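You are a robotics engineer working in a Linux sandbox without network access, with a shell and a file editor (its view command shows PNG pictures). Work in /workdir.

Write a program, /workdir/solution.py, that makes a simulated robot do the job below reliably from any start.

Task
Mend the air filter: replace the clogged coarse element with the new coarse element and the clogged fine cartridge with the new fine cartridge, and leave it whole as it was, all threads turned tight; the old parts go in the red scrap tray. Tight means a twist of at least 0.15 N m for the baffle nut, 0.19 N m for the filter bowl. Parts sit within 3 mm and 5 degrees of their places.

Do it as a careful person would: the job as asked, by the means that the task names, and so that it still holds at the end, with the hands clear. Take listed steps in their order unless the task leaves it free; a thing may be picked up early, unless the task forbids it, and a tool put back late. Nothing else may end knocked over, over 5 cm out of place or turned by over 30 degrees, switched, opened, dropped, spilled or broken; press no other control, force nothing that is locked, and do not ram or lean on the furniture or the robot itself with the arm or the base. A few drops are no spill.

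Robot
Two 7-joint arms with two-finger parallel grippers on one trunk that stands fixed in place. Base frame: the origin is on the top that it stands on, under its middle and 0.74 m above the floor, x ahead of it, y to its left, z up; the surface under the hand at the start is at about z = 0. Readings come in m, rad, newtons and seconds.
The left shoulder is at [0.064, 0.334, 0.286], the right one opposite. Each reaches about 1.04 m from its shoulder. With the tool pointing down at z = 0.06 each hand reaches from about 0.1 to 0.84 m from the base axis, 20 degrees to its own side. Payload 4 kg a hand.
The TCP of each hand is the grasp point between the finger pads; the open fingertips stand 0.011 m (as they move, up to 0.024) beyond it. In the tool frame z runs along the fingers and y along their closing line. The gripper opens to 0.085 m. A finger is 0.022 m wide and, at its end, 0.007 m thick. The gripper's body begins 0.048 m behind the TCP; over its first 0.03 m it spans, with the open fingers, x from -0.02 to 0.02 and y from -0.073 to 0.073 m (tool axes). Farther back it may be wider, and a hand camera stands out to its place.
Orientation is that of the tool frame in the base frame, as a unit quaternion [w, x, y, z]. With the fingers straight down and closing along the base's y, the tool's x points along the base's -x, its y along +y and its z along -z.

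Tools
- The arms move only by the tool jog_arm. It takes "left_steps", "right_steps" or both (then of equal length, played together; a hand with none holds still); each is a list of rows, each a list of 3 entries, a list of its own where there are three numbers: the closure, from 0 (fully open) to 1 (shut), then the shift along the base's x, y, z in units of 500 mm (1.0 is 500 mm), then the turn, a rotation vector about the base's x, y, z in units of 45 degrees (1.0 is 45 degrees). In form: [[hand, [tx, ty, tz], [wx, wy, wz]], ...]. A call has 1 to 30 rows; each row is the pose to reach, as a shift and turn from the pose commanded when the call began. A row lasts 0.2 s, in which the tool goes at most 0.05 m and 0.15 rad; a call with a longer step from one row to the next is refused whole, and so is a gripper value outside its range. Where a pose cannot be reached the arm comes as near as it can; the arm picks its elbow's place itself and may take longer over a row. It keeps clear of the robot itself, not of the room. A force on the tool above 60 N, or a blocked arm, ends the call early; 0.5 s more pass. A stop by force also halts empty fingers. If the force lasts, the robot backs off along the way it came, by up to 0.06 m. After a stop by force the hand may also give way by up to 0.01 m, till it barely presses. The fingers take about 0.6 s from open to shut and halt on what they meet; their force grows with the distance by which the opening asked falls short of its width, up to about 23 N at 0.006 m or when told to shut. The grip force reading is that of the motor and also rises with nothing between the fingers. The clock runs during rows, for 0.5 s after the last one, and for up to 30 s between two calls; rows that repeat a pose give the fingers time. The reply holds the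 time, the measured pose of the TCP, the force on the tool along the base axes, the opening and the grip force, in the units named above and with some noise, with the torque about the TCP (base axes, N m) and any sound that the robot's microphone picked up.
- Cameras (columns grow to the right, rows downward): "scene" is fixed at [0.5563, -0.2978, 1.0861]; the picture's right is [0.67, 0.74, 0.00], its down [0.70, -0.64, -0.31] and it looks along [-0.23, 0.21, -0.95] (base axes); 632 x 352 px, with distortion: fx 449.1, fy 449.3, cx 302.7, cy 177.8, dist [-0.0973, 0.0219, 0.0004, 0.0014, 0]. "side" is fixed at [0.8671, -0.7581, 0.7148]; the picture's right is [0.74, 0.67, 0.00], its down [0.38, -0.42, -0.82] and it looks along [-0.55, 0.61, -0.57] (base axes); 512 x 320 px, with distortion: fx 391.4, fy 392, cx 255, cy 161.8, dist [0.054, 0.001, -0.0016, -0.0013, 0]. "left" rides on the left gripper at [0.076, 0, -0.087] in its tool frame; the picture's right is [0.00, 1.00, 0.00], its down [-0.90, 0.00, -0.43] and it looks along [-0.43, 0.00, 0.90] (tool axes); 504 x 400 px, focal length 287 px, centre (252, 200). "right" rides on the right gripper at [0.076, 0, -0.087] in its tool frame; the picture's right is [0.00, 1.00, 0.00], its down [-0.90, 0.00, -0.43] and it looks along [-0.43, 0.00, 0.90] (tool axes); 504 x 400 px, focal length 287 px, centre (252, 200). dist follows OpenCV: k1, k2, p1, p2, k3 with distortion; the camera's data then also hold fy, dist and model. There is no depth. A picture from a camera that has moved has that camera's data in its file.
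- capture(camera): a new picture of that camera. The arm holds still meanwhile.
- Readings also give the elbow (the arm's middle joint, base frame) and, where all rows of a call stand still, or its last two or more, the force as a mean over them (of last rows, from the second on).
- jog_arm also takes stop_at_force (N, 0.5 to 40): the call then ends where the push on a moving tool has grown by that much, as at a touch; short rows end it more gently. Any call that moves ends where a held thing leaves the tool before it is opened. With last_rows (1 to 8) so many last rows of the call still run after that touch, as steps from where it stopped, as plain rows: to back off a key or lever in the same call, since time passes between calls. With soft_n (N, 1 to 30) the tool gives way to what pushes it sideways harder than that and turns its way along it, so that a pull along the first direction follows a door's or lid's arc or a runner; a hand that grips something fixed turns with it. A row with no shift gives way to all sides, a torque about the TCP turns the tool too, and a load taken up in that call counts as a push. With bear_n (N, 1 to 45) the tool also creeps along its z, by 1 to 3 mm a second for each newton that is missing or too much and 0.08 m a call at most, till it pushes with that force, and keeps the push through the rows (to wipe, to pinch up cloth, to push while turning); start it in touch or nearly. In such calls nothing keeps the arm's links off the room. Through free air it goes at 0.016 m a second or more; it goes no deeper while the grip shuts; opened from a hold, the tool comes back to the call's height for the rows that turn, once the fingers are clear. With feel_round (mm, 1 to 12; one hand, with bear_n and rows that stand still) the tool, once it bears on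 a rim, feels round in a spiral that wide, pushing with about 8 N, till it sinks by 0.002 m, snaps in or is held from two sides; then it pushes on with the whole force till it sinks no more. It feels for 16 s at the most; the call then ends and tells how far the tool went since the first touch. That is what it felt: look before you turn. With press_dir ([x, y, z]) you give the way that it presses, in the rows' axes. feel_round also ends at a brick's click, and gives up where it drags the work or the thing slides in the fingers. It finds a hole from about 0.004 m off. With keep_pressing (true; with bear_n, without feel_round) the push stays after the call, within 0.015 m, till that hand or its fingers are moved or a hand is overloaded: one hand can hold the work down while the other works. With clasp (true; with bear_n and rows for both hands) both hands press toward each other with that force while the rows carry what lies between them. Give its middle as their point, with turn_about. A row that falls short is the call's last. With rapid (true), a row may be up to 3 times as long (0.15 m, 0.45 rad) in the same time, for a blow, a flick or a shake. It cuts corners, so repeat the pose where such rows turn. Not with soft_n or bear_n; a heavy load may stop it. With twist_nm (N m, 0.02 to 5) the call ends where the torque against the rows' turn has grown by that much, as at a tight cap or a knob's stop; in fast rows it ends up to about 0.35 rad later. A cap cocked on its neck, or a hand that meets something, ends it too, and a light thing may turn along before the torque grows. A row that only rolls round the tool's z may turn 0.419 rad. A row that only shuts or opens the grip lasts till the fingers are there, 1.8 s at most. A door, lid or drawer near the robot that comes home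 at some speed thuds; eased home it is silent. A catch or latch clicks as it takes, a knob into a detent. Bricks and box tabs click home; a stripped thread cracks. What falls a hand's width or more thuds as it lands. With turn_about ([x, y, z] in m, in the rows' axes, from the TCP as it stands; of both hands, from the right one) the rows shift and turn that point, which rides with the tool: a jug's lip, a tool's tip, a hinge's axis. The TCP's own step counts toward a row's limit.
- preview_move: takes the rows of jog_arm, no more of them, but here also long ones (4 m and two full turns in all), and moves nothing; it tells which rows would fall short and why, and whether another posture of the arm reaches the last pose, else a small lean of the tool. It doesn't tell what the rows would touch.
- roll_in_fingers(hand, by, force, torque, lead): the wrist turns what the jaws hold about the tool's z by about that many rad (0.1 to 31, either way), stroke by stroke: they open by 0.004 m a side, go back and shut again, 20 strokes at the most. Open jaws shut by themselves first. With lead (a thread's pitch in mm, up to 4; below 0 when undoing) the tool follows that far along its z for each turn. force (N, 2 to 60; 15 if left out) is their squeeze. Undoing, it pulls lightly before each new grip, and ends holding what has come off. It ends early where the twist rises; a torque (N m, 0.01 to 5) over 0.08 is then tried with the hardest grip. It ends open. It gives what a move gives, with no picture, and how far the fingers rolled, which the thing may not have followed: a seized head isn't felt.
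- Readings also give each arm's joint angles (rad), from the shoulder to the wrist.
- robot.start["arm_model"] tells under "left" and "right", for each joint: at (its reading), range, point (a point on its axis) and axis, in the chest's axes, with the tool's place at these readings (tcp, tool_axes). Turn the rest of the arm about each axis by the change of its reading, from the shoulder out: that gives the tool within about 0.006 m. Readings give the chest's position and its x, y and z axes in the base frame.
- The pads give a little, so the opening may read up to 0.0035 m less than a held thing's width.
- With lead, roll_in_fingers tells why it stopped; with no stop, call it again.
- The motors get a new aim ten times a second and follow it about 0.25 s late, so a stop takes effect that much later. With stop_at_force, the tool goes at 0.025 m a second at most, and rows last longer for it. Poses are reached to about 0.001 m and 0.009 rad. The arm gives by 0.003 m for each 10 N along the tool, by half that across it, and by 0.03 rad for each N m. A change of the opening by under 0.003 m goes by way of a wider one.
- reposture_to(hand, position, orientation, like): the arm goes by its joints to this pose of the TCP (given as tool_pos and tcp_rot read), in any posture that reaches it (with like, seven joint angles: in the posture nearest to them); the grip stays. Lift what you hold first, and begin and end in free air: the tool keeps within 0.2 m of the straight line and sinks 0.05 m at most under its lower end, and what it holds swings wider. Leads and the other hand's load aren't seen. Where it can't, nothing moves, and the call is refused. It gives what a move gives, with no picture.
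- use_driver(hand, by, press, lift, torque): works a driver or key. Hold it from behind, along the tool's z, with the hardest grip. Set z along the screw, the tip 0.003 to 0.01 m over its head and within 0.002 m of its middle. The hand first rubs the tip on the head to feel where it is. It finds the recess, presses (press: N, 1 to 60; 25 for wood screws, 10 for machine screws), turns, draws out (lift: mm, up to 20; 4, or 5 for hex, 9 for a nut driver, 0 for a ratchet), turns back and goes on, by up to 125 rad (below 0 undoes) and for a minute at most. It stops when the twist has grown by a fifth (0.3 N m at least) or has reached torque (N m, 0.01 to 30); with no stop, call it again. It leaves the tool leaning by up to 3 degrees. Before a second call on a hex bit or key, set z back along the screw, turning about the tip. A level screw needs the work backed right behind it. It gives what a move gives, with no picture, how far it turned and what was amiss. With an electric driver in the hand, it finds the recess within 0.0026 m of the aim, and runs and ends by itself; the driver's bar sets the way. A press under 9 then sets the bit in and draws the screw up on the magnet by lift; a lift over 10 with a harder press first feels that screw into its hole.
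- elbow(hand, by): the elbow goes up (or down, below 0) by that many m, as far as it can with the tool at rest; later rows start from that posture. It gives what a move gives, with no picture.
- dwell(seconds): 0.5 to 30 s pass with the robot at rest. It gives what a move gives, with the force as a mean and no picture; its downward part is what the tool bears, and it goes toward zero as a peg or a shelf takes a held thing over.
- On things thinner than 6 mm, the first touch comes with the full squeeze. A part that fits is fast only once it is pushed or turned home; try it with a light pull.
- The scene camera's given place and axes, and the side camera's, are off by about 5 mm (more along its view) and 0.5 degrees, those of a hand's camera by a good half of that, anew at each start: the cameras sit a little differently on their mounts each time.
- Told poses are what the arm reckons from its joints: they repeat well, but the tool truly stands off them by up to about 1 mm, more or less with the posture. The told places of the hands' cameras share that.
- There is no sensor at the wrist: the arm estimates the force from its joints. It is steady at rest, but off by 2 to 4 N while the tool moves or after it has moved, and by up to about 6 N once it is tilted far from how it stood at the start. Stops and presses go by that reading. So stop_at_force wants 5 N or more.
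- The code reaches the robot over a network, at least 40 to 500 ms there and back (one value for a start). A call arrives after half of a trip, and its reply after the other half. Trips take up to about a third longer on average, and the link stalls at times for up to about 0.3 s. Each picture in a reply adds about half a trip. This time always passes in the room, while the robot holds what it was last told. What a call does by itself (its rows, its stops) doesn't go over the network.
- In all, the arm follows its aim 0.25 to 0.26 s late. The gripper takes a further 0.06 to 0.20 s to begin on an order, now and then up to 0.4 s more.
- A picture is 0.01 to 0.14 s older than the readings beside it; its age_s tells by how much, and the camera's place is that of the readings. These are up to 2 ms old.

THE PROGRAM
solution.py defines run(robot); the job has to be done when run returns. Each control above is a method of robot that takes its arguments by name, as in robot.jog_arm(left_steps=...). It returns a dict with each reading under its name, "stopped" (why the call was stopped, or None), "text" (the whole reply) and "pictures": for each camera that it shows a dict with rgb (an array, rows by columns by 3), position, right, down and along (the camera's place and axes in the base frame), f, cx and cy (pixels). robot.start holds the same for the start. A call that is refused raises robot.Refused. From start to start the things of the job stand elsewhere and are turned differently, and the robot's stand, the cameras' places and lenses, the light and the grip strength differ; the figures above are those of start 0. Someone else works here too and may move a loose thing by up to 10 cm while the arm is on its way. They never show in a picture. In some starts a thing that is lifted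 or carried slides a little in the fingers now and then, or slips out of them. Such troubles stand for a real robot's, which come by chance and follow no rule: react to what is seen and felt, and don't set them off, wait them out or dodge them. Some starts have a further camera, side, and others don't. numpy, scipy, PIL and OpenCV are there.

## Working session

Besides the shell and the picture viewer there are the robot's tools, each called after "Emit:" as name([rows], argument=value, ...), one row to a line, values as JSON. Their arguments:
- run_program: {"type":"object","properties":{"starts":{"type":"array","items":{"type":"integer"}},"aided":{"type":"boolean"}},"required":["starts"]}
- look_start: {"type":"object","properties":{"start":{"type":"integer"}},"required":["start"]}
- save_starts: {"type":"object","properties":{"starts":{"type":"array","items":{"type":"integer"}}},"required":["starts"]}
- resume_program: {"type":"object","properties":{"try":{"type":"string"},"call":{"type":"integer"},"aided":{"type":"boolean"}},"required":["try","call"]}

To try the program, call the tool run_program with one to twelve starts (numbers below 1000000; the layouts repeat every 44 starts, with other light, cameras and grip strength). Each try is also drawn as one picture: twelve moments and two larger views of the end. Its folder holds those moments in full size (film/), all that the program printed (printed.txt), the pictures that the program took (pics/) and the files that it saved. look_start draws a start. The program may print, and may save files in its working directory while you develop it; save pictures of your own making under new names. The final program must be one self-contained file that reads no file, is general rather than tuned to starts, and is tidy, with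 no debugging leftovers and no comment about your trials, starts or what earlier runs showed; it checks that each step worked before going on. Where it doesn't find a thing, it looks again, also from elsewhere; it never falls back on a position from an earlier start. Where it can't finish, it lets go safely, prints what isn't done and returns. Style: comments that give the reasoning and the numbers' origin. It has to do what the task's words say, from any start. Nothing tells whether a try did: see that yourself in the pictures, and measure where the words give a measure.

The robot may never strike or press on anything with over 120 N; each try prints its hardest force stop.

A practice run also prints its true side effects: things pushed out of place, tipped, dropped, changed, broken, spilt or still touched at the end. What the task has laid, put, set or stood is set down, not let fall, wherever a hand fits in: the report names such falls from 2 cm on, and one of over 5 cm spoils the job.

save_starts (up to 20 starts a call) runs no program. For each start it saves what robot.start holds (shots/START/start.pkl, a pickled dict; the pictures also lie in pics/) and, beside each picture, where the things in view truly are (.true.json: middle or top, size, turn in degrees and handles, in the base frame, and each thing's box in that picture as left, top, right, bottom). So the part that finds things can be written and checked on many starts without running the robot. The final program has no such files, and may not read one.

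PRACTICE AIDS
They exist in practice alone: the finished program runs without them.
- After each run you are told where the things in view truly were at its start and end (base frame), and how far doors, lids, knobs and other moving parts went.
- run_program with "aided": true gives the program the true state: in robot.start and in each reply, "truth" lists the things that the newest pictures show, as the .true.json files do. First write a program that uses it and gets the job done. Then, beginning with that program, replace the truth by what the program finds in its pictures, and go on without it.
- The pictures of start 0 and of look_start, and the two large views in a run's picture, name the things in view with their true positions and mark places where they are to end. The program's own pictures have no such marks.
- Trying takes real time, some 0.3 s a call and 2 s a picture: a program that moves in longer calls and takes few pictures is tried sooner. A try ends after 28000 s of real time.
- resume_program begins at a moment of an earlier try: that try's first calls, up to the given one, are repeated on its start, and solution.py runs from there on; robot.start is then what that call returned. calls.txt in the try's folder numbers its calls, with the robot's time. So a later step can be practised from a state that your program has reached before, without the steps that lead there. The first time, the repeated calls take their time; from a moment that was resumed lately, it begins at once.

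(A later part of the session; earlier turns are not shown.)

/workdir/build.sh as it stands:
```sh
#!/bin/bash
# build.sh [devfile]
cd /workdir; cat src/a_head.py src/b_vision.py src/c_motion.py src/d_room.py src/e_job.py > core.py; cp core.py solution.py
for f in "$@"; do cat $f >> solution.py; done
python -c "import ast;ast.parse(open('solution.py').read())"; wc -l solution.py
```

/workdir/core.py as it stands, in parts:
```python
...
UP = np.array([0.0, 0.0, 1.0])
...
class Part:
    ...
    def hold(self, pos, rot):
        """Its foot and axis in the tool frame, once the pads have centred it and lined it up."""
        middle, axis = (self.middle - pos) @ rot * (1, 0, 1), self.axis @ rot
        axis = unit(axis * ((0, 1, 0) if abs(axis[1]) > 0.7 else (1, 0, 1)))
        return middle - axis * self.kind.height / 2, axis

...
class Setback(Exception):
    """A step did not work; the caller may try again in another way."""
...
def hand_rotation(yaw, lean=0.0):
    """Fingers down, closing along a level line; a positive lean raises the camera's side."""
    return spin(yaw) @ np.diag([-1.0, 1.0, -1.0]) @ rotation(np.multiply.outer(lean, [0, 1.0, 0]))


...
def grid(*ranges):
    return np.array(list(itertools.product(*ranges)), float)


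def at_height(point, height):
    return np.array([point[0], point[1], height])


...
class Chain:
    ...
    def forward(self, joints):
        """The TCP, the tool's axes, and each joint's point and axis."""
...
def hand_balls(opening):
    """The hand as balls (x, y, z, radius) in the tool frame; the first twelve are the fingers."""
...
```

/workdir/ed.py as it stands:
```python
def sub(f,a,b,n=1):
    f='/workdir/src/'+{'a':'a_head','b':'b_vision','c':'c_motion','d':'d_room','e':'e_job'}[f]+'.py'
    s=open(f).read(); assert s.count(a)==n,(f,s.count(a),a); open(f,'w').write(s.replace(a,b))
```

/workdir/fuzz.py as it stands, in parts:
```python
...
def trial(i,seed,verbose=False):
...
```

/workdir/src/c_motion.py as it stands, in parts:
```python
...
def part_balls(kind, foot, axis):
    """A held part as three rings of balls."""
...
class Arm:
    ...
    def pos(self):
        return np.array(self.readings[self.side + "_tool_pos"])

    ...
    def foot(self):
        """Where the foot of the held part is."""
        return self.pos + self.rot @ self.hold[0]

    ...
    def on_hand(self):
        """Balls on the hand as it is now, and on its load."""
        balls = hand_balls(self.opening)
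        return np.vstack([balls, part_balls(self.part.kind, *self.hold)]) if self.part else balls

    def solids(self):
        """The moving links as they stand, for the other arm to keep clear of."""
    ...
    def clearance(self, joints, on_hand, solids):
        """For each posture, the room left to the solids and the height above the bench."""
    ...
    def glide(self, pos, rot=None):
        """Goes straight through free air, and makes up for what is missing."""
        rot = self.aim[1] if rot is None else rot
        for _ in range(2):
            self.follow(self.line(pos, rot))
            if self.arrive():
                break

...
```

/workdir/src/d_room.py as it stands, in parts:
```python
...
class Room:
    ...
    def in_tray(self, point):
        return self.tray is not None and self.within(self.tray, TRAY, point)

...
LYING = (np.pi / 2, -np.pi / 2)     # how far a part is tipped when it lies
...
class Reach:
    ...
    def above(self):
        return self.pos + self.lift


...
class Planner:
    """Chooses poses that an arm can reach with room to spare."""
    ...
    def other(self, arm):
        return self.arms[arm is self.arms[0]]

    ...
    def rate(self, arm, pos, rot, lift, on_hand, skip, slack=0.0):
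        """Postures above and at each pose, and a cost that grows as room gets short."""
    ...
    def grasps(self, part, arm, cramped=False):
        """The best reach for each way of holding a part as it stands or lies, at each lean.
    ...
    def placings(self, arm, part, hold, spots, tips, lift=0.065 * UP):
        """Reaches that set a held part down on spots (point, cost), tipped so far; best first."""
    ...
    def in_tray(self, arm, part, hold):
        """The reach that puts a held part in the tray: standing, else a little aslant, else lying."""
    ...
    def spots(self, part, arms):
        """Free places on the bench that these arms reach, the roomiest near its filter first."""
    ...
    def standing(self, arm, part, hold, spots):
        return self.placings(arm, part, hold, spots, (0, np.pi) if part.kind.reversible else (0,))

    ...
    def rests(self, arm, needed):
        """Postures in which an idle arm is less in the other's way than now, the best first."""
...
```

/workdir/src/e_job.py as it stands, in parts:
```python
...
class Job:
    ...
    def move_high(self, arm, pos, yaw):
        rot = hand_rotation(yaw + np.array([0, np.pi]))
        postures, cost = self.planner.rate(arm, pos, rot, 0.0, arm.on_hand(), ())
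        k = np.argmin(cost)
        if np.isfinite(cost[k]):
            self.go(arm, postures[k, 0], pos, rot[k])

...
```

```bash
cd /workdir; cat > t_way.py <<'E'
import fuzz,sys,core
from fuzz import *
og=core.Job.go
def go(s,arm,goal,pos,rot):
    ok=og(s,arm,goal,pos,rot)
    if not ok:
        o=s.planner.other(arm); oh=arm.on_hand(); E=np.array([arm.joints,goal])
        print('   nogo',sys._getframe(1).f_code.co_name,arm.side,'from',arm.pos.round(2),'to',pos.round(2),'other',o.pos.round(2),'gaps room',arm.clearance(E,oh,s.planner.solids(arm))[0].round(3),'other',arm.clearance(E,oh,o.solids())[0].round(3),'q',E.round(1).tolist(),file=sys.stderr)
    return ok
core.Job.go=go
for i,s in eval(sys.argv[1]): trial(i,s)
E
python t_way.py '[(34,101),(22,103),(11,100),(5,103),(42,101),(27,101),(13,102),(21,103),(12,101)]' 2>&1 | cut -c1-290
```

```text
   nogo make_way left from [ 0.06 -0.09  0.44] to [-0.3   0.12  0.44] other [ 0.32 -0.1   0.2 ] gaps room [0.038 0.051] other [0.067 0.319] q [[1.4, 0.3, -0.2, 1.1, 0.1, 1.8, 1.5], [2.6, 0.3, 0.0, 1.1, 0.0, 1.8, 1.6]]
   nogo make_way left from [ 0.06 -0.09  0.44] to [-0.3   0.12  0.34] other [ 0.32 -0.1   0.2 ] gaps room [0.038 0.051] other [0.067 0.285] q [[1.4, 0.3, -0.2, 1.1, 0.1, 1.8, 1.5], [2.6, 0.3, 0.0, 1.4, 0.0, 1.4, 1.6]]
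   nogo make_way left from [ 0.06 -0.09  0.44] to [-0.3   0.12  0.44] other [ 0.32 -0.1   0.2 ] gaps room [0.038 0.051] other [0.067 0.342] q [[1.4, 0.3, -0.2, 1.1, 0.1, 1.8, 1.5], [2.6, 0.3, 0.0, 1.1, 0.0, 1.8, 0.0]]
   nogo make_way left from [ 0.06 -0.09  0.44] to [-0.3   0.12  0.34] other [ 0.32 -0.1   0.2 ] gaps room [0.038 0.051] other [0.067 0.317] q [[1.4, 0.3, -0.2, 1.1, 0.1, 1.8, 1.5], [2.6, 0.3, 0.0, 1.4, 0.0, 1.4, 0.0]]
   nogo travel right from [ 0.32 -0.1   0.2 ] to [0.5  0.11 0.14] other [ 0.06 -0.09  0.44] gaps room [0.066 0.066] other [ 0.029 -0.022] q [[0.7, 0.2, 0.0, 2.0, 0.0, 0.9, -0.3], [1.1, 0.8, 0.0, 1.4, 0.8, 0.9, -1.8]]
   nogo make_way left from [ 0.06 -0.09  0.44] to [-0.3   0.12  0.44] other [0.4  0.04 0.1 ] gaps room [0.037 0.051] other [-0.021  0.255] q [[1.3, 0.3, -0.4, 1.1, 0.1, 1.8, 1.5], [2.6, 0.3, 0.0, 1.1, 0.0, 1.8, 1.6]]
   nogo make_way left from [ 0.06 -0.09  0.44] to [-0.3   0.12  0.34] other [0.4  0.04 0.1 ] gaps room [0.037 0.051] other [-0.021  0.255] q [[1.3, 0.3, -0.4, 1.1, 0.1, 1.8, 1.5], [2.6, 0.3, 0.0, 1.4, 0.0, 1.4, 1.6]]
   nogo make_way left from [ 0.06 -0.09  0.44] to [-0.3   0.12  0.44] other [0.4  0.04 0.1 ] gaps room [0.037 0.051] other [-0.021  0.255] q [[1.3, 0.3, -0.4, 1.1, 0.1, 1.8, 1.5], [2.6, 0.3, 0.0, 1.1, 0.0, 1.8, 0.0]]
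   nogo make_way left from [ 0.06 -0.09  0.44] to [-0.3   0.12  0.34] other [0.4  0.04 0.1 ] gaps room [0.037 0.051] other [-0.021  0.255] q [[1.3, 0.3, -0.4, 1.1, 0.1, 1.8, 1.5], [2.6, 0.3, 0.0, 1.4, 0.0, 1.4, 0.0]]
OK  34 101 new cartridge lying  filter xy [0.508 0.107] h 2.89 uv [0.14 0.21] t 101 cpu 9 fall 0.000 grips 3 nset 1 Setback: the right arm has no free way to [0.5  0.11 0.14] | Setback: the right arm has no free way to [0.5  0.11 0.14]
   nogo make_way left from [0.42 0.12 0.44] to [-0.3   0.12  0.44] other [ 0.32 -0.1   0.2 ] gaps room [0.055 0.058] other [0.092 0.342] q [[0.9, 0.3, 0.5, 1.1, -0.1, 1.8, 0.1], [2.6, 0.3, 0.0, 1.1, -0.0, 1.8, 0.0]]
   nogo make_way left from [0.42 0.12 0.44] to [-0.3   0.12  0.34] other [ 0.32 -0.1   0.2 ] gaps room [0.055 0.058] other [0.092 0.317] q [[0.9, 0.3, 0.5, 1.1, -0.1, 1.8, 0.1], [2.6, 0.3, 0.0, 1.4, -0.0, 1.4, 0.0]]
   nogo make_way left from [0.42 0.12 0.44] to [-0.3   0.12  0.44] other [ 0.32 -0.1   0.2 ] gaps room [0.055 0.058] other [0.092 0.32 ] q [[0.9, 0.3, 0.5, 1.1, -0.1, 1.8, 0.1], [2.6, 0.3, 0.0, 1.1, -0.0, 1.8, 1.6]]
   nogo make_way left from [0.42 0.12 0.44] to [-0.3   0.12  0.34] other [ 0.32 -0.1   0.2 ] gaps room [0.055 0.058] other [0.092 0.285] q [[0.9, 0.3, 0.5, 1.1, -0.1, 1.8, 0.1], [2.6, 0.3, 0.0, 1.4, -0.0, 1.4, 1.6]]
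   nogo travel right from [ 0.32 -0.1   0.2 ] to [ 0.45 -0.03  0.14] other [0.42 0.12 0.44] gaps room [0.061 0.035] other [ 0.09 -0.04] q [[0.7, 0.2, 0.0, 2.0, 0.0, 0.9, -0.3], [0.8, 0.8, 0.0, 1.3, 0.2, 1.3, 0.5]]
OK  22 103 new element lying touch filter xy [ 0.447 -0.033] h 2.92 uv [0.08 0.07] t 121 cpu 10 fall 0.000 grips 4 nset 1 Setback: the right arm has no free way to [ 0.45 -0.03  0.14] | Setback: the right arm has no free way to [ 0.45 -0.03  0.14]
   nogo make_way left from [0.42 0.12 0.44] to [-0.3   0.12  0.44] other [ 0.32 -0.1   0.2 ] gaps room [0.057 0.066] other [0.092 0.342] q [[0.5, 0.3, 0.0, 1.1, -0.0, 1.8, 0.0], [2.6, 0.3, 0.0, 1.1, -0.0, 1.8, 0.0]]
   nogo make_way left from [0.42 0.12 0.44] to [-0.3   0.12  0.34] other [ 0.32 -0.1   0.2 ] gaps room [0.057 0.066] other [0.092 0.317] q [[0.5, 0.3, 0.0, 1.1, -0.0, 1.8, 0.0], [2.6, 0.3, 0.0, 1.4, -0.0, 1.4, 0.0]]
   nogo make_way left from [0.42 0.12 0.44] to [-0.3   0.12  0.44] other [ 0.32 -0.1   0.2 ] gaps room [0.057 0.066] other [0.092 0.319] q [[0.5, 0.3, 0.0, 1.1, -0.0, 1.8, 0.0], [2.6, 0.3, 0.0, 1.1, -0.0, 1.8, -1.6]]
   nogo make_way left from [0.42 0.12 0.44] to [-0.3   0.12  0.44] other [ 0.32 -0.1   0.2 ] gaps room [0.057 0.066] other [0.092 0.32 ] q [[0.5, 0.3, 0.0, 1.1, -0.0, 1.8, 0.0], [2.6, 0.3, 0.0, 1.1, -0.0, 1.8, 1.6]]
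   nogo travel right from [ 0.32 -0.1   0.2 ] to [ 0.42 -0.02  0.14] other [0.42 0.12 0.44] gaps room [0.061 0.034] other [ 0.091 -0.061] q [[0.7, 0.2, 0.0, 2.0, -0.0, 0.9, -0.3], [0.8, 0.7, 0.0, 1.4, 0.2, 1.3, 0.5]]
OK  11 100 clogged element lying touch tray xy [ 0.423 -0.027] h 4.52 uv [0.05 0.07] t 32 cpu 7 fall 0.000 grips 1 nset 1 Setback: the right arm has no free way to [ 0.42 -0.02  0.14] | Setback: the right arm has no free way to [ 0.42 -0.02  0.14]
   nogo travel left from [0.47 0.22 0.44] to [ 0.38 -0.28  0.14] other [ 0.06 -0.75  0.34] gaps room [0.034 0.009] other [0.326 0.204] q [[0.3, 0.3, 0.0, 1.1, 0.0, 1.8, 1.6], [1.0, 0.8, 0.0, 1.5, -0.7, 0.5, 1.1]]
   nogo make_way left from [ 0.06 -0.09  0.44] to [-0.3   0.12  0.44] other [0.44 0.06 0.11] gaps room [0.037 0.049] other [-0.006  0.263] q [[1.6, 0.3, 0.0, 1.1, 0.0, 1.8, 1.6], [2.6, 0.3, 0.0, 1.1, 0.0, 1.8, 1.6]]
   nogo make_way left from [ 0.06 -0.09  0.44] to [-0.3   0.12  0.34] other [0.44 0.06 0.11] gaps room [0.037 0.049] other [-0.006  0.263] q [[1.6, 0.3, 0.0, 1.1, 0.0, 1.8, 1.6], [2.6, 0.3, 0.0, 1.4, 0.0, 1.4, 1.6]]
   nogo make_way left from [ 0.06 -0.09  0.44] to [-0.35  0.22  0.44] other [0.44 0.06 0.11] gaps room [0.037 0.048] other [-0.006  0.286] q [[1.6, 0.3, 0.0, 1.1, 0.0, 1.8, 1.6], [2.9, 0.3, 0.0, 1.1, 0.0, 1.8, 1.6]]
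   nogo make_way left from [ 0.06 -0.09  0.44] to [-0.35  0.22  0.34] other [0.44 0.06 0.11] gaps room [0.037 0.048] other [-0.006  0.285] q [[1.6, 0.3, 0.0, 1.1, 0.0, 1.8, 1.6], [2.9, 0.3, 0.0, 1.4, 0.0, 1.4, 1.6]]
OK  5 103 coarse filter's bowl lying  filter xy [ 0.38  -0.285] h 1.64 uv [ 0.01 -0.18] t 163 cpu 7 fall 0.000 grips 8 nset 1 Setback: the left arm has no free way to [ 0.38 -0.28  0.14] | Setback: the left arm has no free way to [ 0.38 -0.28  0.14]
   nogo travel right from [0.05 0.17 0.1 ] to [0.04 0.16 0.14] other [-0.35  0.22  0.34] gaps room [0.009 0.02 ] other [ 0.068 -0.005] q [[1.3, 1.1, 0.2, 1.1, -0.8, 1.8, -0.5], [1.6, 0.6, 0.0, 1.6, 0.0, 0.9, -0.6]]
   nogo make_way left from [-0.35  0.22  0.44] to [-0.11  0.23  0.44] other [0.04 0.16 0.11] gaps room [0.142 0.125] other [0.014 0.048] q [[2.9, 0.3, 0.0, 1.1, -0.0, 1.8, 1.6], [2.6, -0.3, 0.0, 1.7, -0.0, 1.8, 1.6]]
   nogo make_way left from [-0.35  0.22  0.44] to [-0.11  0.23  0.44] other [0.04 0.16 0.11] gaps room [0.142 0.125] other [0.014 0.048] q [[2.9, 0.3, 0.0, 1.1, -0.0, 1.8, 1.6], [2.6, -0.3, 0.0, 1.7, -0.0, 1.8, 0.0]]
   nogo make_way left from [-0.35  0.22  0.44] to [-0.11  0.23  0.34] other [0.04 0.16 0.11] gaps room [0.142 0.087] other [0.014 0.046] q [[2.9, 0.3, 0.0, 1.1, -0.0, 1.8, 1.6], [2.6, -0.3, 0.0, 2.0, -0.0, 1.4, 1.6]]
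   nogo make_way left from [-0.35  0.22  0.44] to [-0.11  0.23  0.44] other [0.04 0.16 0.11] gaps room [0.142 0.116] other [0.014 0.048] q [[2.9, 0.3, 0.0, 1.1, -0.0, 1.8, 1.6], [2.6, -0.3, 0.0, 1.7, -0.0, 1.8, -1.6]]
OK  42 101 coarse filter's bowl lying  filter xy [ 0.086 -0.079] h 3.52 uv [ 0.11 -0.11] t 186 cpu 5 fall 0.000 grips 11 nset 1 Setback: the right arm has no free way to [0.04 0.16 0.14] | Setback: the right arm has no free way to [0.04 0.16 0.14]
   nogo travel left from [ 0.33 -0.13  0.09] to [ 0.33 -0.13  0.09] other [ 0.23 -0.43  0.44] gaps room [0.022 0.022] other [0.204 0.204] q [[0.2, 1.2, -1.1, 2.4, 2.8, 1.1, -1.9], [0.9, 0.8, 0.0, 2.4, 0.3, -1.0, 0.0]]
OK  27 101 new element lying  filter xy [0.177 0.338] h 0.40 uv [-0.31 -0.02] t 125 cpu 3 fall 0.000 grips 3 nset 1 Setback: the left arm has no free way to [ 0.33 -0.13  0.09] | Setback: the left arm has no free way to [ 0.33 -0.13  0.09]
   nogo travel right from [ 0.1  -0.02  0.08] to [-0.03  0.17  0.1 ] other [-0.15  0.69  0.44] gaps room [-0.001  0.018] other [0.086 0.024] q [[1.3, 0.9, -0.0, 1.6, -0.1, 1.4, 2.3], [1.3, 1.1, 0.0, 1.2, -0.7, 1.6, -0.7]]
OK  13 102 coarse filter's bowl lying  filter xy [ 0.096 -0.055] h 0.54 uv [ 0.09 -0.1 ] t 162 cpu 2 fall 0.000 grips 10 nset 1 Setback: the right arm has no free way to [-0.03  0.17  0.1 ] | Setback: the right arm has no free way to [-0.03  0.17  0.1 ]
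   nogo travel left from [0.47 0.22 0.44] to [ 0.14 -0.06  0.13] other [ 0.06 -0.75  0.44] gaps room [0.052 0.017] other [ 0.335 -0.008] q [[0.3, 0.3, 0.0, 1.1, -0.0, 1.8, 1.6], [1.5, 0.8, 0.0, 1.4, 0.2, 1.5, -0.2]]
   nogo travel left from [0.47 0.22 0.44] to [ 0.14 -0.06  0.13] other [ 0.06 -0.75  0.44] gaps room [0.052 0.017] other [ 0.335 -0.008] q [[0.3, 0.3, 0.0, 1.1, -0.0, 1.8, 1.6], [1.5, 0.8, 0.0, 1.4, 0.2, 1.5, -0.2]]
OK  21 103 new cartridge lying  filter xy [0.165 0.028] h 4.76 uv [-0.2   0.13] t 117 cpu 6 fall 0.000 grips 4 nset 2 Setback: the left arm has no free way to [ 0.14 -0.06  0.13] | Setback: the left arm has no free way to [ 0.14 -0.06  0.13]
   nogo make_way left from [0.42 0.12 0.44] to [-0.35  0.22  0.44] other [ 0.32 -0.1   0.2 ] gaps room [0.055 0.051] other [0.092 0.346] q [[0.8, 0.3, 0.4, 1.1, -0.1, 1.8, 0.1], [2.9, 0.3, 0.0, 1.1, -0.0, 1.8, 0.0]]
   nogo make_way left from [0.42 0.12 0.44] to [-0.35  0.22  0.44] other [ 0.32 -0.1   0.2 ] gaps room [0.055 0.051] other [0.092 0.319] q [[0.8, 0.3, 0.4, 1.1, -0.1, 1.8, 0.1], [2.9, 0.3, 0.0, 1.1, -0.0, 1.8, 1.6]]
   nogo make_way left from [0.42 0.12 0.44] to [-0.35  0.22  0.44] other [ 0.32 -0.1   0.2 ] gaps room [0.055 0.051] other [0.092 0.319] q [[0.8, 0.3, 0.4, 1.1, -0.1, 1.8, 0.1], [2.9, 0.3, 0.0, 1.1, -0.0, 1.8, -1.6]]
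   nogo make_way left from [0.42 0.12 0.44] to [-0.35  0.22  0.34] other [ 0.32 -0.1   0.2 ] gaps room [0.055 0.05 ] other [0.092 0.317] q [[0.8, 0.3, 0.4, 1.1, -0.1, 1.8, 0.1], [2.9, 0.3, 0.0, 1.4, -0.0, 1.4, 0.0]]
   nogo travel right from [ 0.32 -0.1   0.2 ] to [0.17 0.31 0.14] other [0.42 0.12 0.44] gaps room [0.061 0.012] other [ 0.091 -0.   ] q [[0.7, 0.2, 0.0, 2.0, -0.0, 0.9, -0.3], [1.3, 1.1, 0.0, 0.5, -0.2, 1.7, -1.0]]
   nogo make_way left from [0.42 0.12 0.44] to [-0.35  0.22  0.44] other [ 0.32 -0.1   0.21] gaps room [0.055 0.051] other [0.085 0.345] q [[0.8, 0.3, 0.4, 1.1, -0.1, 1.8, 0.1], [2.9, 0.3, 0.0, 1.1, -0.0, 1.8, 0.0]]
   nogo make_way left from [0.42 0.12 0.44] to [-0.35  0.22  0.44] other [ 0.32 -0.1   0.21] gaps room [0.055 0.051] other [0.085 0.319] q [[0.8, 0.3, 0.4, 1.1, -0.1, 1.8, 0.1], [2.9, 0.3, 0.0, 1.1, -0.0, 1.8, 1.6]]
   nogo make_way left from [0.42 0.12 0.44] to [-0.35  0.22  0.44] other [ 0.32 -0.1   0.21] gaps room [0.055 0.051] other [0.085 0.319] q [[0.8, 0.3, 0.4, 1.1, -0.1, 1.8, 0.1], [2.9, 0.3, 0.0, 1.1, -0.0, 1.8, -1.6]]
   nogo make_way left from [0.42 0.12 0.44] to [-0.35  0.22  0.34] other [ 0.32 -0.1   0.21] gaps room [0.055 0.05 ] other [0.085 0.317] q [[0.8, 0.3, 0.4, 1.1, -0.1, 1.8, 0.1], [2.9, 0.3, 0.0, 1.4, -0.0, 1.4, 0.0]]
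   nogo travel right from [ 0.32 -0.1   0.21] to [0.17 0.31 0.14] other [0.42 0.12 0.44] gaps room [0.066 0.012] other [ 0.084 -0.   ] q [[0.7, 0.2, 0.0, 2.0, -0.0, 1.0, -0.3], [1.3, 1.1, 0.0, 0.5, -0.2, 1.7, -1.0]]
   nogo make_way left from [0.42 0.12 0.44] to [-0.35  0.22  0.44] other [ 0.32 -0.1   0.21] gaps room [0.055 0.051] other [0.085 0.345] q [[0.8, 0.3, 0.4, 1.1, -0.1, 1.8, 0.1], [2.9, 0.3, 0.0, 1.1, -0.0, 1.8, 0.0]]
   nogo make_way left from [0.42 0.12 0.44] to [-0.35  0.22  0.44] other [ 0.32 -0.1   0.21] gaps room [0.055 0.051] other [0.085 0.319] q [[0.8, 0.3, 0.4, 1.1, -0.1, 1.8, 0.1], [2.9, 0.3, 0.0, 1.1, -0.0, 1.8, 1.6]]
   nogo make_way left from [0.42 0.12 0.44] to [-0.35  0.22  0.44] other [ 0.32 -0.1   0.21] gaps room [0.055 0.051] other [0.085 0.319] q [[0.8, 0.3, 0.4, 1.1, -0.1, 1.8, 0.1], [2.9, 0.3, 0.0, 1.1, -0.0, 1.8, -1.6]]
   nogo make_way left from [0.42 0.12 0.44] to [-0.35  0.22  0.34] other [ 0.32 -0.1   0.21] gaps room [0.055 0.05 ] other [0.085 0.317] q [[0.8, 0.3, 0.4, 1.1, -0.1, 1.8, 0.1], [2.9, 0.3, 0.0, 1.4, -0.0, 1.4, 0.0]]
   nogo travel right from [ 0.32 -0.1   0.21] to [0.17 0.31 0.14] other [0.42 0.12 0.44] gaps room [0.066 0.012] other [ 0.084 -0.   ] q [[0.7, 0.2, 0.0, 2.0, -0.0, 1.0, -0.3], [1.3, 1.1, 0.0, 0.5, -0.2, 1.7, -1.0]]
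OK  12 101 new element lying touch filter xy [0.12  0.297] h 0.31 uv [-0.25  0.4 ] t 151 cpu 31 fall 0.000 grips 4 nset 3 Setback: the right arm has no free way to [0.17 0.31 0.14] | Setback: the right arm has no free way to [0.17 0.31 0.14]
```

```bash
cd /workdir; python - <<'E'
from ed import sub
sub('e','''        for goal in self.planner.rests(other, needed)[:4]:
            if self.go(other, goal, *(item[0] for item in other.chain.forward(goal)[:2])):
                return
''','''        barred = []     # rests at about the same bearing are barred by the same things
        for goal in self.planner.rests(other, needed):
            if all(abs(goal[0] - bearing) > 0.5 for bearing in barred):
                if self.go(other, goal, *(item[0] for item in other.chain.forward(goal)[:2])):
                    return
                barred.append(goal[0])
        if barred:
            self.raise_hand(other)
''')
sub('e','''            if arm.pos[2] < 0.29:
                self.move_high(arm, at_height(arm.pos, 0.3), np.arctan2(-arm.rot[0, 1], arm.rot[1, 1]))
''','''            self.raise_hand(arm)
''')
sub('e','''    def move_high(self, arm, pos, yaw):
        rot = hand_rotation(yaw + np.array([0, np.pi]))
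        postures, cost = self.planner.rate(arm, pos, rot, 0.0, arm.on_hand(), ())
        k = np.argmin(cost)
        if np.isfinite(cost[k]):
            self.go(arm, postures[k, 0], pos, rot[k])

''','')
sub('e','''    def make_way(self, arm, postures):''','''    def move_high(self, arm, pos, yaw):
        rot = hand_rotation(yaw + np.array([0, np.pi]))
        postures, cost = self.planner.rate(arm, pos, rot, 0.0, arm.on_hand(), ())
        k = np.argmin(cost)
        if np.isfinite(cost[k]):
            self.go(arm, postures[k, 0], pos, rot[k])

    def raise_hand(self, arm):
        if arm.pos[2] < 0.29:
            self.move_high(arm, at_height(arm.pos, 0.3), np.arctan2(-arm.rot[0, 1], arm.rot[1, 1]))

    def make_way(self, arm, postures):''')
sub('d','''        for reach in self.failed:
            alike = (np.linalg.norm(pos - reach.pos, axis=1) < 0.03) & (
                (rot * reach.rot).sum(axis=(1, 2)) > 1 + 2 * np.cos(0.45))
            cost += 2 * (alike & (reach.arm is arm))
        return np.stack([high, low], axis=1), cost
''','''        failures = np.zeros(len(rot))
        for reach in self.failed:
            away = np.linalg.norm(pos - reach.pos, axis=1) + (reach.arm is not arm)
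            cost += 2 * (away < 0.03) * ((rot * reach.rot).sum(axis=(1, 2)) > 1 + 2 * np.cos(0.45))
            failures += away < 0.12
        # After three failures near by, the other arm gets its turn.
        return np.stack([high, low], axis=1), np.where(failures < 3, cost + failures, np.inf)
''')
sub('e','''                part.place = "lost"     # it may not be just where it is thought to be
                raise''','''                part.place = "lost"     # it may not be just where it is thought to be
                self.planner.failed.clear()
                raise''')
sub('e','''        if not reach:
            raise Setback(f"there is no room to work at the {part.name}")''','''        if not reach:
            self.planner.failed.clear()
            raise Setback(f"there is no room to work at the {part.name}")''')
sub('e','''        """Runs a step till it works, eight times at the most."""
        for count in range(8):''','''        """Runs a step till it works, twelve times at the most."""
        self.planner.failed.clear()
        for count in range(12):''')
sub('e','''        if np.linalg.norm(arm.pos - reach.above) > 0.03:
            self.make_way(arm, [arm.joints, *reach.postures])
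        self.planner.failed.append(reach)       # till it is proved otherwise
        if not self.go(arm, reach.postures[0], reach.above, reach.rot):
            raise Setback(f"the {arm.side} arm has no free way to {reach.above.round(2)}")
        self.planner.failed.pop()
''','''        near = np.linalg.norm(arm.pos - reach.above) + 0.1 * np.linalg.norm(arm.rot - reach.rot) < 0.03
        if not near:
            self.make_way(arm, [arm.joints, *reach.postures])
        self.planner.failed.append(reach)       # till it is proved otherwise
        if not self.go(arm, reach.postures[0], reach.above, reach.rot):
            if not near:
                raise Setback(f"the {arm.side} arm has no free way to {reach.above.round(2)}")
            arm.glide(reach.above, reach.rot)
        self.planner.failed.pop()
''')
E
./build.sh;  (python fuzz.py '[(i,s) for s in range(100,104) for i in range(0,44,2)]' > f1.txt 2>&1 &  python fuzz.py '[(i,s) for s in range(100,104) for i in range(1,44,2)]' > f2.txt 2>&1; wait) ; cat f1.txt f2.txt | grep -c OK; cat f1.txt f2.txt | grep -v 'nset 0' | cut -c1-200
```

```text
2154 solution.py
167
BAD 12 100 coarse filter's bowl lying  lost xy [ 0.435 -0.02 ] h 0.01 uv [0.06 0.08] t 60 cpu 4 fall 0.000 grips 0 nset 12 Setback: no hand can get at the coarse filter's bowl | Setback: no hand can g
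BAD 20 100 clogged element lying  lost xy [0.334 0.06 ] h 2.50 uv [-0.04  0.16] t 24 cpu 4 fall 0.000 grips 0 nset 12 Setback: no hand can get at the clogged element | Setback: no hand can get at the 
BAD 12 101 new element lying touch bench xy [0.12  0.297] h 0.31 uv [-0.25  0.4 ] t 32 cpu 17 fall 0.000 grips 0 nset 12 Setback: the right arm has no free way to [0.17 0.31 0.14] | Setback: the left 
OK  34 101 new cartridge lying  filter xy [0.508 0.107] h 2.89 uv [0.14 0.21] t 101 cpu 4 fall 0.000 grips 3 nset 1 Setback: the right arm has no free way to [0.5  0.11 0.14] | Setback: the right arm 
OK  42 101 coarse filter's bowl lying  filter xy [ 0.086 -0.079] h 3.52 uv [ 0.11 -0.11] t 186 cpu 5 fall 0.000 grips 11 nset 1 Setback: the right arm has no free way to [0.04 0.16 0.14] | Setback: th
BAD 6 102 clogged cartridge lying  lost xy [-0.036 -0.059] h 5.62 uv [ 0.14 -0.19] t 111 cpu 5 fall 0.000 grips 0 nset 12 Setback: no hand can get at the clogged cartridge | Setback: no hand can get a
BAD 8 102 clogged element lying  lost xy [0.073 0.012] h 3.21 uv [ 0.07 -0.08] t 55 cpu 4 fall 0.000 grips 0 nset 12 Setback: no hand can get at the clogged element | Setback: no hand can get at the c
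OK  20 102 clogged cartridge lying  tray xy [0.321 0.269] h 3.81 uv [-0.05  0.37] t 70 cpu 4 fall 0.000 grips 1 nset 1 Setback: the right arm has no free way to [0.31 0.28 0.14] | Setback: the right a
BAD 24 103 new cartridge flip touch lost xy [0.132 0.047] h 3.77 uv [-0.02 -0.07] t 54 cpu 5 fall 0.000 grips 0 nset 12 Setback: no hand can get at the new cartridge | Setback: no hand can get at the 
BAD 26 103 new cartridge flip  hand xy [ 0.379 -0.182] h 1.30 uv [ 0.01 -0.08] t 67 cpu 5 fall 0.000 grips 2 nset 12 Setback: there is no place for the new cartridge | Setback: there is no place for t
BAD 5 100 coarse filter's bowl lying touch lost xy [ 0.933 -0.083] h 4.98 uv [0.56 0.02] t 56 cpu 4 fall 0.000 grips 0 nset 12 Setback: no hand can get at the coarse filter's bowl | Setback: no hand c
OK  25 101 clogged cartridge lying  tray xy [0.322 0.312] h 3.45 uv [-0.05  0.41] t 57 cpu 5 fall 0.000 grips 1 nset 1 Setback: the right arm has no free way to [0.32 0.31 0.14] | Setback: the right a
OK  13 102 coarse filter's bowl lying  filter xy [ 0.096 -0.055] h 0.54 uv [ 0.09 -0.1 ] t 162 cpu 2 fall 0.000 grips 10 nset 1 Setback: the right arm has no free way to [-0.03  0.17  0.1 ] | Setback:
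OK  5 103 coarse filter's bowl lying  filter xy [ 0.38  -0.285] h 1.64 uv [ 0.01 -0.18] t 163 cpu 3 fall 0.000 grips 8 nset 1 Setback: the left arm has no free way to [ 0.38 -0.28  0.14] | Setback: th
OK  21 103 new cartridge lying  filter xy [0.165 0.028] h 4.76 uv [-0.2   0.13] t 117 cpu 5 fall 0.000 grips 4 nset 2 Setback: the left arm has no free way to [ 0.14 -0.06  0.13] | Setback: the left a
BAD 25 103 clogged cartridge flip  lost xy [0.12  0.293] h 0.91 uv [-0.25  0.39] t 115 cpu 3 fall 0.000 grips 0 nset 12 Setback: no hand can get at the clogged cartridge | Setback: no hand can get at 
```

```bash
cd /workdir; python - <<'E'
from ed import sub
sub('d','''        failures = np.zeros(len(rot))
        for reach in self.failed:
            away = np.linalg.norm(pos - reach.pos, axis=1) + (reach.arm is not arm)
            cost += 2 * (away < 0.03) * ((rot * reach.rot).sum(axis=(1, 2)) > 1 + 2 * np.cos(0.45))
            failures += away < 0.12
        # After three failures near by, the other arm gets its turn.
        return np.stack([high, low], axis=1), np.where(failures < 3, cost + failures, np.inf)
''','''        for reach in self.failed:
            near = (np.linalg.norm(pos - reach.pos, axis=1) < 0.06) & (reach.arm is arm)
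            cost += near * (1 + 2 * ((rot * reach.rot).sum(axis=(1, 2)) > 1 + 2 * np.cos(0.45)))
        return np.stack([high, low], axis=1), cost
''')
sub('d','''        offsets = grid(np.linspace(-0.057, 0.057, 7)''','''        if sum(reach.arm is arm and self.room.in_tray(reach.pos) for reach in self.failed) == 3:
            return None     # the other arm may have a better way there
        offsets = grid(np.linspace(-0.057, 0.057, 7)''')
sub('e','''                self.planner.failed.clear()
                raise Setback(f"no hand''','''                raise Setback(f"no hand''')
sub('e','''            self.planner.failed.clear()
            raise Setback(f"there is no room''','''            raise Setback(f"there is no room''')
E
./build.sh; cat > t_np.py <<'E'
import fuzz,sys,core
from fuzz import *
oa=core.Planner.aside
def aside(s,arm,part,hold,taker):
    r=oa(s,arm,part,hold,taker); print('aside',arm.side,hold[0].round(3),hold[1].round(2),r and (r.pos.round(2),r.rot[:,2].round(2),round(r.cost,2)),file=sys.stderr); return r
core.Planner.aside=aside
og=core.Job.grasp
def grasp(s,part,reach): print('grasp',reach.arm.side,reach.pos.round(3),reach.rot[:,2].round(2),part.foot.round(3),part.axis.round(2),reach.cost,file=sys.stderr); return og(s,part,reach)
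core.Job.grasp=grasp
for i,s in eval(sys.argv[1]): trial(i,s)
E
python t_np.py '[(26,103)]' 2>&1 | cut -c1-200 | head -12; python fuzz.py '[(12,101)]' | cut -c1-200
```

```text
2151 solution.py
grasp right [ 0.36  -0.26   0.054] [ 0.  0. -1.] [ 0.36 -0.26  0.  ] [0. 0. 1.] 0.01810481979470932
aside right [0.    0.    0.054] [ 0. -0. -1.] (array([ 0.64, -0.28,  0.05]), array([ 0.,  0., -1.]), np.float64(1.28))
aside right [0.    0.    0.054] [ 0. -0. -1.] (array([ 0.64, -0.28,  0.05]), array([ 0.,  0., -1.]), np.float64(1.28))
grasp right [ 0.379 -0.191  0.041] [ 0.    0.56 -0.83] [ 0.379 -0.182  0.055] [-0. -0. -1.] 1.3705106931061666
aside right [-0.016  0.    -0.006] [0.56 0.   0.83] None
aside right [-0.016  0.    -0.006] [0.56 0.   0.83] None
aside right [-0.016  0.    -0.006] [0.56 0.   0.83] None
aside right [-0.016  0.    -0.006] [0.56 0.   0.83] None
aside right [-0.016  0.    -0.006] [0.56 0.   0.83] None
aside right [-0.016  0.    -0.006] [0.56 0.   0.83] None
aside right [-0.016  0.    -0.006] [0.56 0.   0.83] None
aside right [-0.016  0.    -0.006] [0.56 0.   0.83] None
OK  12 101 new element lying touch filter xy [0.12  0.297] h 0.31 uv [-0.25  0.4 ] t 122 cpu 18 fall 0.000 grips 4 nset 5 Setback: the right arm has no free way to [0.17 0.31 0.14] | Setback: the left
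```

```bash
cd /workdir; cat >> t_np.py <<'E'
E
python - <<'E' 2>&1 | cut -c1-220 | head -30
import fuzz,sys,core
from fuzz import *
op=core.Planner.placings; n=[0]
def pl(s,arm,part,hold,spots,tips,*a):
    r=op(s,arm,part,hold,spots,tips,*a)
    if 'cartr' in part.name and len(tips)>1 and n[0]<6:
        n[0]+=1; print(sys._getframe(1).f_code.co_name,arm.side,hold[0].round(4),hold[1].round(3),len(r),[x[0][:2].round(2).tolist() for x in spots],r and (r[0].pos.round(3),r[0].cost),file=sys.stderr)
    return r
core.Planner.placings=pl
trial(26,103)
E
```

```text
<genexpr> right [ 0.     0.    -0.011] [0. 0. 1.] 0 [[0.64, -0.28], [0.16, -0.02], [0.62, -0.32], [0.66, -0.32], [0.64, -0.28], [0.68, -0.28], [0.66, -0.32], [0.62, -0.24], [0.1, 0.16], [0.6, -0.28]] []
<genexpr> right [-0.0083  0.     -0.0097] [0.296 0.    0.955] 0 [[0.64, -0.28], [0.16, -0.02], [0.62, -0.32], [0.66, -0.32], [0.64, -0.28], [0.68, -0.28], [0.66, -0.32], [0.62, -0.24], [0.1, 0.16], [0.6, -0.28]] []
<genexpr> left [ 0.     0.    -0.011] [0. 0. 1.] 0 [[0.16, -0.02], [0.16, -0.06], [0.14, 0.02], [0.18, 0.02], [0.24, -0.26], [0.16, -0.08], [0.26, -0.22], [0.18, 0.02], [0.74, 0.34], [0.22, -0.2]] []
<genexpr> right [ 0.0083 -0.     -0.0097] [-0.296  0.     0.955] 0 [[0.64, -0.28], [0.16, -0.02], [0.62, -0.32], [0.66, -0.32], [0.64, -0.28], [0.68, -0.28], [0.66, -0.32], [0.62, -0.24], [0.1, 0.16], [0.6, -0.28]] []
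<genexpr> left [ 0.0083 -0.     -0.0097] [-0.296  0.     0.955] 0 [[0.16, -0.02], [0.16, -0.06], [0.14, 0.02], [0.18, 0.02], [0.24, -0.26], [0.16, -0.08], [0.26, -0.22], [0.18, 0.02], [0.74, 0.34], [0.22, -0.2]] []
<genexpr> left [-0.0083  0.     -0.0097] [0.296 0.    0.955] 0 [[0.16, -0.02], [0.16, -0.06], [0.14, 0.02], [0.18, 0.02], [0.24, -0.26], [0.16, -0.08], [0.26, -0.22], [0.18, 0.02], [0.74, 0.34], [0.22, -0.2]] []
BAD 26 103 new cartridge flip  hand xy [ 0.379 -0.182] h 1.30 uv [ 0.01 -0.08] t 67 cpu 7 fall 0.000 grips 2 nset 12 Setback: there is no place for the new cartridge | Setback: there is no place for the new cartridge
```

```bash
cd /workdir; python - <<'E'
from ed import sub
sub('d','''            # The fingertips may touch down first, if that leaves the part only a few mm to fall.
            tips_below = (balls[:12, 3] - (balls[:12, :3] - middle) @ rot[0, 2]).max()
            pos = points[which] + np.clip(tips_below, height, height + 0.009) * UP - rot @ middle
''','''            below = (balls[:, 3] - (balls[:, :3] - middle) @ rot[0, 2]).max()
            pos = points[which] + np.clip(below, height, height + gap) * UP - rot @ middle
''')
sub('d','''        balls = np.vstack([hand_balls(opening), part_balls(kind, foot, axis)])
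''','''        balls = np.vstack([hand_balls(opening), part_balls(kind, foot, axis)])
        # The fingertips may touch down first, if the part is then only a few mm above the bench.
        # A grasp is planned with a smaller gap, since the hold will not be just as foreseen.
        gap = 0.012 if part.place == "hand" else 0.009
''')
sub('d','''        options, tried = self.placings(arm, part, hold, spots[arm], LYING), []
''','''        options, tried = self.placings(arm, part, hold, spots[arm], LYING), []
        options = options or self.placings(arm, part, hold, spots[arm], [np.pi])
''')
E
./build.sh; python fuzz.py '[(26,103)]' | cut -c1-200;  (python fuzz.py '[(i,s) for s in range(104,108) for i in range(0,44,2)]' > f1.txt 2>&1 &  python fuzz.py '[(i,s) for s in range(104,108) for i in range(1,44,2)]' > f2.txt 2>&1; wait) ; cat f1.txt f2.txt | grep -c OK; cat f1.txt f2.txt | grep -v 'nset [01] ' | cut -c1-200; cat f1.txt f2.txt | awk '{for(i=1;i<NF;i++) if($i=="fall" && $(i+1)>0.012) print}' | cut -c1-150
```

```text
2154 solution.py
OK  26 103 new cartridge flip  filter xy [ 0.379 -0.182] h 1.30 uv [ 0.01 -0.08] t 254 cpu 15 fall 0.000 grips 8 nset 0 
165
BAD 0 104 new element lying touch bench xy [ 0.199 -0.201] h 3.98 uv [-0.17 -0.1 ] t 1164 cpu 89 fall 0.000 grips 57 nset 49 Setback: the new element could not be picked up | TimeoutError: cpu
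BAD 24 104 clogged cartridge lying touch hand xy [0.017 0.278] h 5.92 uv [-0.25 -0.18] t 795 cpu 38 fall 0.000 grips 13 nset 12 Setback: nothing bears the clogged cartridge where it should | Setback: 
BAD 16 107 baffle nut stand  lost xy [-0.043 -0.164] h 6.16 uv [0.02 0.19] t 33 cpu 2 fall 0.000 grips 0 nset 12 Setback: no hand can get at the baffle nut | Setback: no hand can get at the baffle nut
BAD 9 104 clogged cartridge lying  bench xy [0.254 0.247] h 1.41 uv [-0.12  0.35] t 2 cpu 21 fall 0.000 grips 0 nset 12 Setback: the right arm has no free way to [0.25 0.25 0.14] | Setback: the right 
BAD 33 104 new element lying touch lost xy [0.53  0.032] h 1.79 uv [0.16 0.13] t 78 cpu 3 fall 0.000 grips 0 nset 12 Setback: no hand can get at the new element | Setback: no hand can get at the new e
BAD 35 104 new cartridge lying touch lost xy [0.518 0.219] h 2.95 uv [0.15 0.32] t 118 cpu 3 fall 0.000 grips 0 nset 12 Setback: no hand can get at the new cartridge | Setback: no hand can get at the 
BAD 3 105 new element lying touch lost xy [ 0.062 -0.393] h 6.16 uv [ 0.32 -0.14] t 70 cpu 5 fall 0.000 grips 0 nset 12 Setback: no hand can get at the new element | Setback: no hand can get at the ne
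BAD 19 105 new element lying  hand xy [ 0.296 -0.026] h 3.04 uv [-0.14  0.1 ] t 1268 cpu 89 fall 0.000 grips 64 nset 55 Setback: the new element could not be picked up | TimeoutError: cpu
OK  21 105 new cartridge lying touch filter xy [ 0.308 -0.278] h 4.02 uv [-0.06 -0.18] t 215 cpu 10 fall 0.000 grips 5 nset 3 Setback: the right arm has no free way to [0.36 0.3  0.14] | Setback: the 
BAD 19 107 baffle nut stand  lost xy [ 0.4   -0.228] h 0.97 uv [0.06 0.2 ] t 25 cpu 2 fall 0.000 grips 0 nset 12 Setback: no hand can get at the baffle nut | Setback: no hand can get at the baffle nut
BAD 23 107 clogged cartridge flip  lost xy [0.104 0.271] h 1.30 uv [-0.27  0.37] t 117 cpu 4 fall 0.000 grips 0 nset 12 Setback: no hand can get at the clogged cartridge | Setback: no hand can get at 
BAD 33 107 new cartridge lying touch lost xy [ 0.943 -0.057] h 4.32 uv [0.57 0.04] t 58 cpu 4 fall 0.000 grips 0 nset 12 Setback: no hand can get at the new cartridge | Setback: no hand can get at the
```

```bash
cd /workdir; timeout 60 python t_np.py '[(0,104)]' 2>&1 | cut -c1-200 | head -12; timeout 60 python t_np.py '[(19,105)]' 2>&1 | cut -c1-200 | head -12;  timeout 60 python t_np.py '[(24,104)]' 2>&1 | cut -c1-200 | head -12
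```

```text
grasp left [ 0.199 -0.201  0.03 ] [ 0.  0. -1.] [ 0.21  -0.188  0.013] [-0.67 -0.74  0.  ] 3.428922179198651
aside left [-0.017  0.     0.017] [ 1. -0. -0.] (array([ 0.16, -0.02,  0.03]), array([ 0.,  0., -1.]), np.float64(1.2))
aside left [-0.017  0.     0.017] [ 1. -0. -0.] (array([ 0.16, -0.02,  0.03]), array([ 0.,  0., -1.]), np.float64(1.2))
grasp right [ 0.16 -0.02  0.03] [ 0.  0. -1.] [ 0.172 -0.008  0.013] [-0.71 -0.71  0.  ] 0.011015883660381347
aside right [ 0.017 -0.     0.017] [-1.  0.  0.] (array([ 0.16, -0.02,  0.03]), array([-0., -0., -1.]), np.float64(1.2))
aside right [ 0.017 -0.     0.017] [-1.  0.  0.] (array([ 0.16, -0.02,  0.03]), array([-0., -0., -1.]), np.float64(1.2))
grasp right [ 0.16 -0.02  0.03] [ 0.  0. -1.] [ 0.172 -0.008  0.013] [-0.71 -0.71  0.  ] 0.011048036667507194
aside right [0.017 0.    0.017] [-1.  0.  0.] (array([ 0.16, -0.02,  0.03]), array([-0., -0., -1.]), np.float64(1.2))
aside right [0.017 0.    0.017] [-1.  0.  0.] (array([ 0.16, -0.02,  0.03]), array([-0., -0., -1.]), np.float64(1.2))
grasp right [ 0.16 -0.02  0.03] [ 0.  0. -1.] [ 0.172 -0.008  0.013] [-0.71 -0.71  0.  ] 0.011083775545649951
aside right [0.017 0.    0.017] [-1.  0.  0.] (array([ 0.16, -0.02,  0.03]), array([-0., -0., -1.]), np.float64(1.2))
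aside right [0.017 0.    0.017] [-1.  0.  0.] (array([ 0.16, -0.02,  0.03]), array([-0., -0., -1.]), np.float64(1.2))
grasp left [ 0.296 -0.026  0.03 ] [ 0.  0. -1.] [ 0.313 -0.027  0.013] [-0.99  0.1   0.  ] 0.07662524407702823
aside left [0.017 0.    0.017] [-1.  0.  0.] (array([0.32, 0.04, 0.03]), array([-0.,  0., -1.]), np.float64(0.97))
aside left [0.017 0.    0.017] [-1.  0.  0.] (array([0.32, 0.04, 0.03]), array([-0.,  0., -1.]), np.float64(0.96))
grasp left [0.32 0.04 0.03] [ 0.  0. -1.] [0.337 0.04  0.013] [-1. -0.  0.] 0.03655229878057184
aside left [0.017 0.    0.017] [-1. -0.  0.] (array([0.32, 0.04, 0.03]), array([-0.,  0., -1.]), np.float64(0.96))
aside left [0.017 0.    0.017] [-1. -0.  0.] (array([0.32, 0.04, 0.03]), array([-0.,  0., -1.]), np.float64(0.96))
grasp left [0.32 0.04 0.03] [ 0.  0. -1.] [0.337 0.04  0.013] [-1.  0.  0.] 0.036654779756428564
aside left [0.017 0.    0.017] [-1. -0.  0.] (array([0.32, 0.04, 0.03]), array([-0.,  0., -1.]), np.float64(0.96))
aside left [0.017 0.    0.017] [-1. -0.  0.] (array([0.32, 0.04, 0.03]), array([-0.,  0., -1.]), np.float64(0.96))
grasp left [0.32 0.04 0.03] [ 0.  0. -1.] [0.337 0.04  0.013] [-1.  0.  0.] 0.036761747443292206
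aside left [0.017 0.    0.017] [-1. -0.  0.] (array([0.32, 0.04, 0.03]), array([-0.,  0., -1.]), np.float64(0.96))
aside left [0.017 0.    0.017] [-1. -0.  0.] (array([0.32, 0.04, 0.03]), array([-0.,  0., -1.]), np.float64(0.96))
grasp right [0.013 0.269 0.03 ] [ 0.11  0.28 -0.96] [-0.009  0.288  0.014] [ 0.93 -0.36  0.  ] 6.863194431186212
aside right [-0.005  0.028  0.018] [-0. -1. -0.] (array([ 0.36, -0.38,  0.03]), array([ 0.,  0., -1.]), np.float64(9.37))
aside right [-0.005  0.028  0.018] [-0. -1. -0.] (array([ 0.36, -0.38,  0.03]), array([ 0.,  0., -1.]), np.float64(9.23))
grasp left [ 0.356 -0.376  0.03 ] [ 0.21 -0.21 -0.96] [ 0.379 -0.399  0.014] [-0.71  0.71  0.  ] 0.6114360185101235
aside left [0.026 0.    0.025] [-0.96  0.   -0.3 ] (array([-0.06, -0.1 ,  0.03]), array([-0.27,  0.11, -0.96]), np.float64(7.87))
aside left [0.026 0.    0.025] [-0.96  0.   -0.3 ] (array([-0.06, -0.1 ,  0.03]), array([-0.27,  0.11, -0.96]), np.float64(7.63))
grasp left [-0.055 -0.102  0.03 ] [-0.27  0.11 -0.96] [-0.085 -0.089  0.014] [ 0.92 -0.38  0.  ] 2.2411795789570754
aside left [ 0.026 -0.     0.025] [-0.96  0.   -0.3 ] (array([-0.06, -0.1 ,  0.03]), array([-0.27,  0.11, -0.96]), np.float64(7.87))
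aside left [ 0.026 -0.     0.025] [-0.96  0.   -0.3 ] (array([-0.06, -0.1 ,  0.03]), array([-0.27,  0.11, -0.96]), np.float64(7.66))
grasp left [-0.055 -0.102  0.03 ] [-0.27  0.11 -0.96] [-0.085 -0.089  0.014] [ 0.92 -0.38  0.  ] 2.2406871235230823
aside left [ 0.026 -0.     0.025] [-0.96  0.   -0.3 ] (array([-0.06, -0.1 ,  0.03]), array([-0.27,  0.11, -0.96]), np.float64(7.87))
aside left [ 0.026 -0.     0.025] [-0.96  0.   -0.3 ] (array([-0.06, -0.1 ,  0.03]), array([-0.27,  0.11, -0.96]), np.float64(7.63))
```

```bash
cd /workdir; python - <<'E' 2>&1 | cut -c1-220 | head -30
import fuzz,sys,core
from fuzz import *
oe=core.Planner.erecting; n=[0]
def er(s,part,grasps,spots):
    r=oe(s,part,grasps,spots)
    if 'elem' in part.name and n[0]<1:
        n[0]+=1
        for reach,hold in grasps[:16]: print(reach.arm.side,reach.rot[:,2].round(2),round(reach.cost,2),hold[0].round(3),hold[1].round(2),len(s.standing(reach.arm,part,hold,spots[reach.arm])),file=sys.stderr)
        print([(g[0].arm.side,g[0].rot[2,2].round(2),round(g[0].cost,1),len(s.standing(g[0].arm,part,g[1],spots[g[0].arm]))) for g in grasps[16:]],file=sys.stderr)
        os._exit(0)
    return r
core.Planner.erecting=er
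trial(19,105)
E
```

```text
left [ 0.  0. -1.] 0.25 [0.017 0.    0.017] [-1.  0.  0.] 0
left [ 0.  0. -1.] 0.35 [-0.017  0.     0.017] [1. 0. 0.] 0
left [ 0.29 -0.03 -0.96] 1.09 [-0.016  0.     0.022] [ 0.96  0.   -0.3 ] 0
left [-0.29  0.03 -0.96] 1.14 [0.016 0.    0.012] [-0.96 -0.    0.3 ] 0
left [ 0.29 -0.03 -0.96] 1.29 [0.016 0.    0.022] [-0.96 -0.   -0.3 ] 0
right [ 0.  0. -1.] 0.21 [0.017 0.    0.017] [-1.  0.  0.] 0
left [ 0.  0. -1.] 1.76 [ 0.    -0.017  0.017] [-0.  1.  0.] 0
left [-0.03 -0.29 -0.96] 2.14 [-0.    -0.017  0.017] [-0.  1. -0.] 0
right [ 0.  0. -1.] 0.7 [-0.017  0.     0.017] [1. 0. 0.] 0
left [-0.03 -0.29 -0.96] 2.56 [0.    0.017 0.017] [ 0. -1. -0.] 0
right [ 0.29 -0.03 -0.96] 1.14 [0.016 0.    0.022] [-0.96 -0.   -0.3 ] 0
right [-0.29  0.03 -0.96] 1.14 [0.016 0.    0.012] [-0.96 -0.    0.3 ] 0
right [ 0.29 -0.03 -0.96] 1.42 [-0.016  0.     0.022] [ 0.96  0.   -0.3 ] 0
left [-0.06 -0.56 -0.83] 3.41 [0.001 0.017 0.018] [ 0. -1. -0.] 0
right [ 0.  0. -1.] 2.0 [0.    0.017 0.017] [ 0. -1.  0.] 0
right [-0.03 -0.29 -0.96] 2.37 [0.    0.017 0.017] [ 0. -1. -0.] 0
[('left', np.float64(-0.7), np.float64(4.1), 0), ('left', np.float64(-0.83), np.float64(4.3), 0), ('right', np.float64(-0.96), np.float64(2.9), 0), ('right', np.float64(-0.83), np.float64(3.5), 0), ('right', np.float64(-
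```

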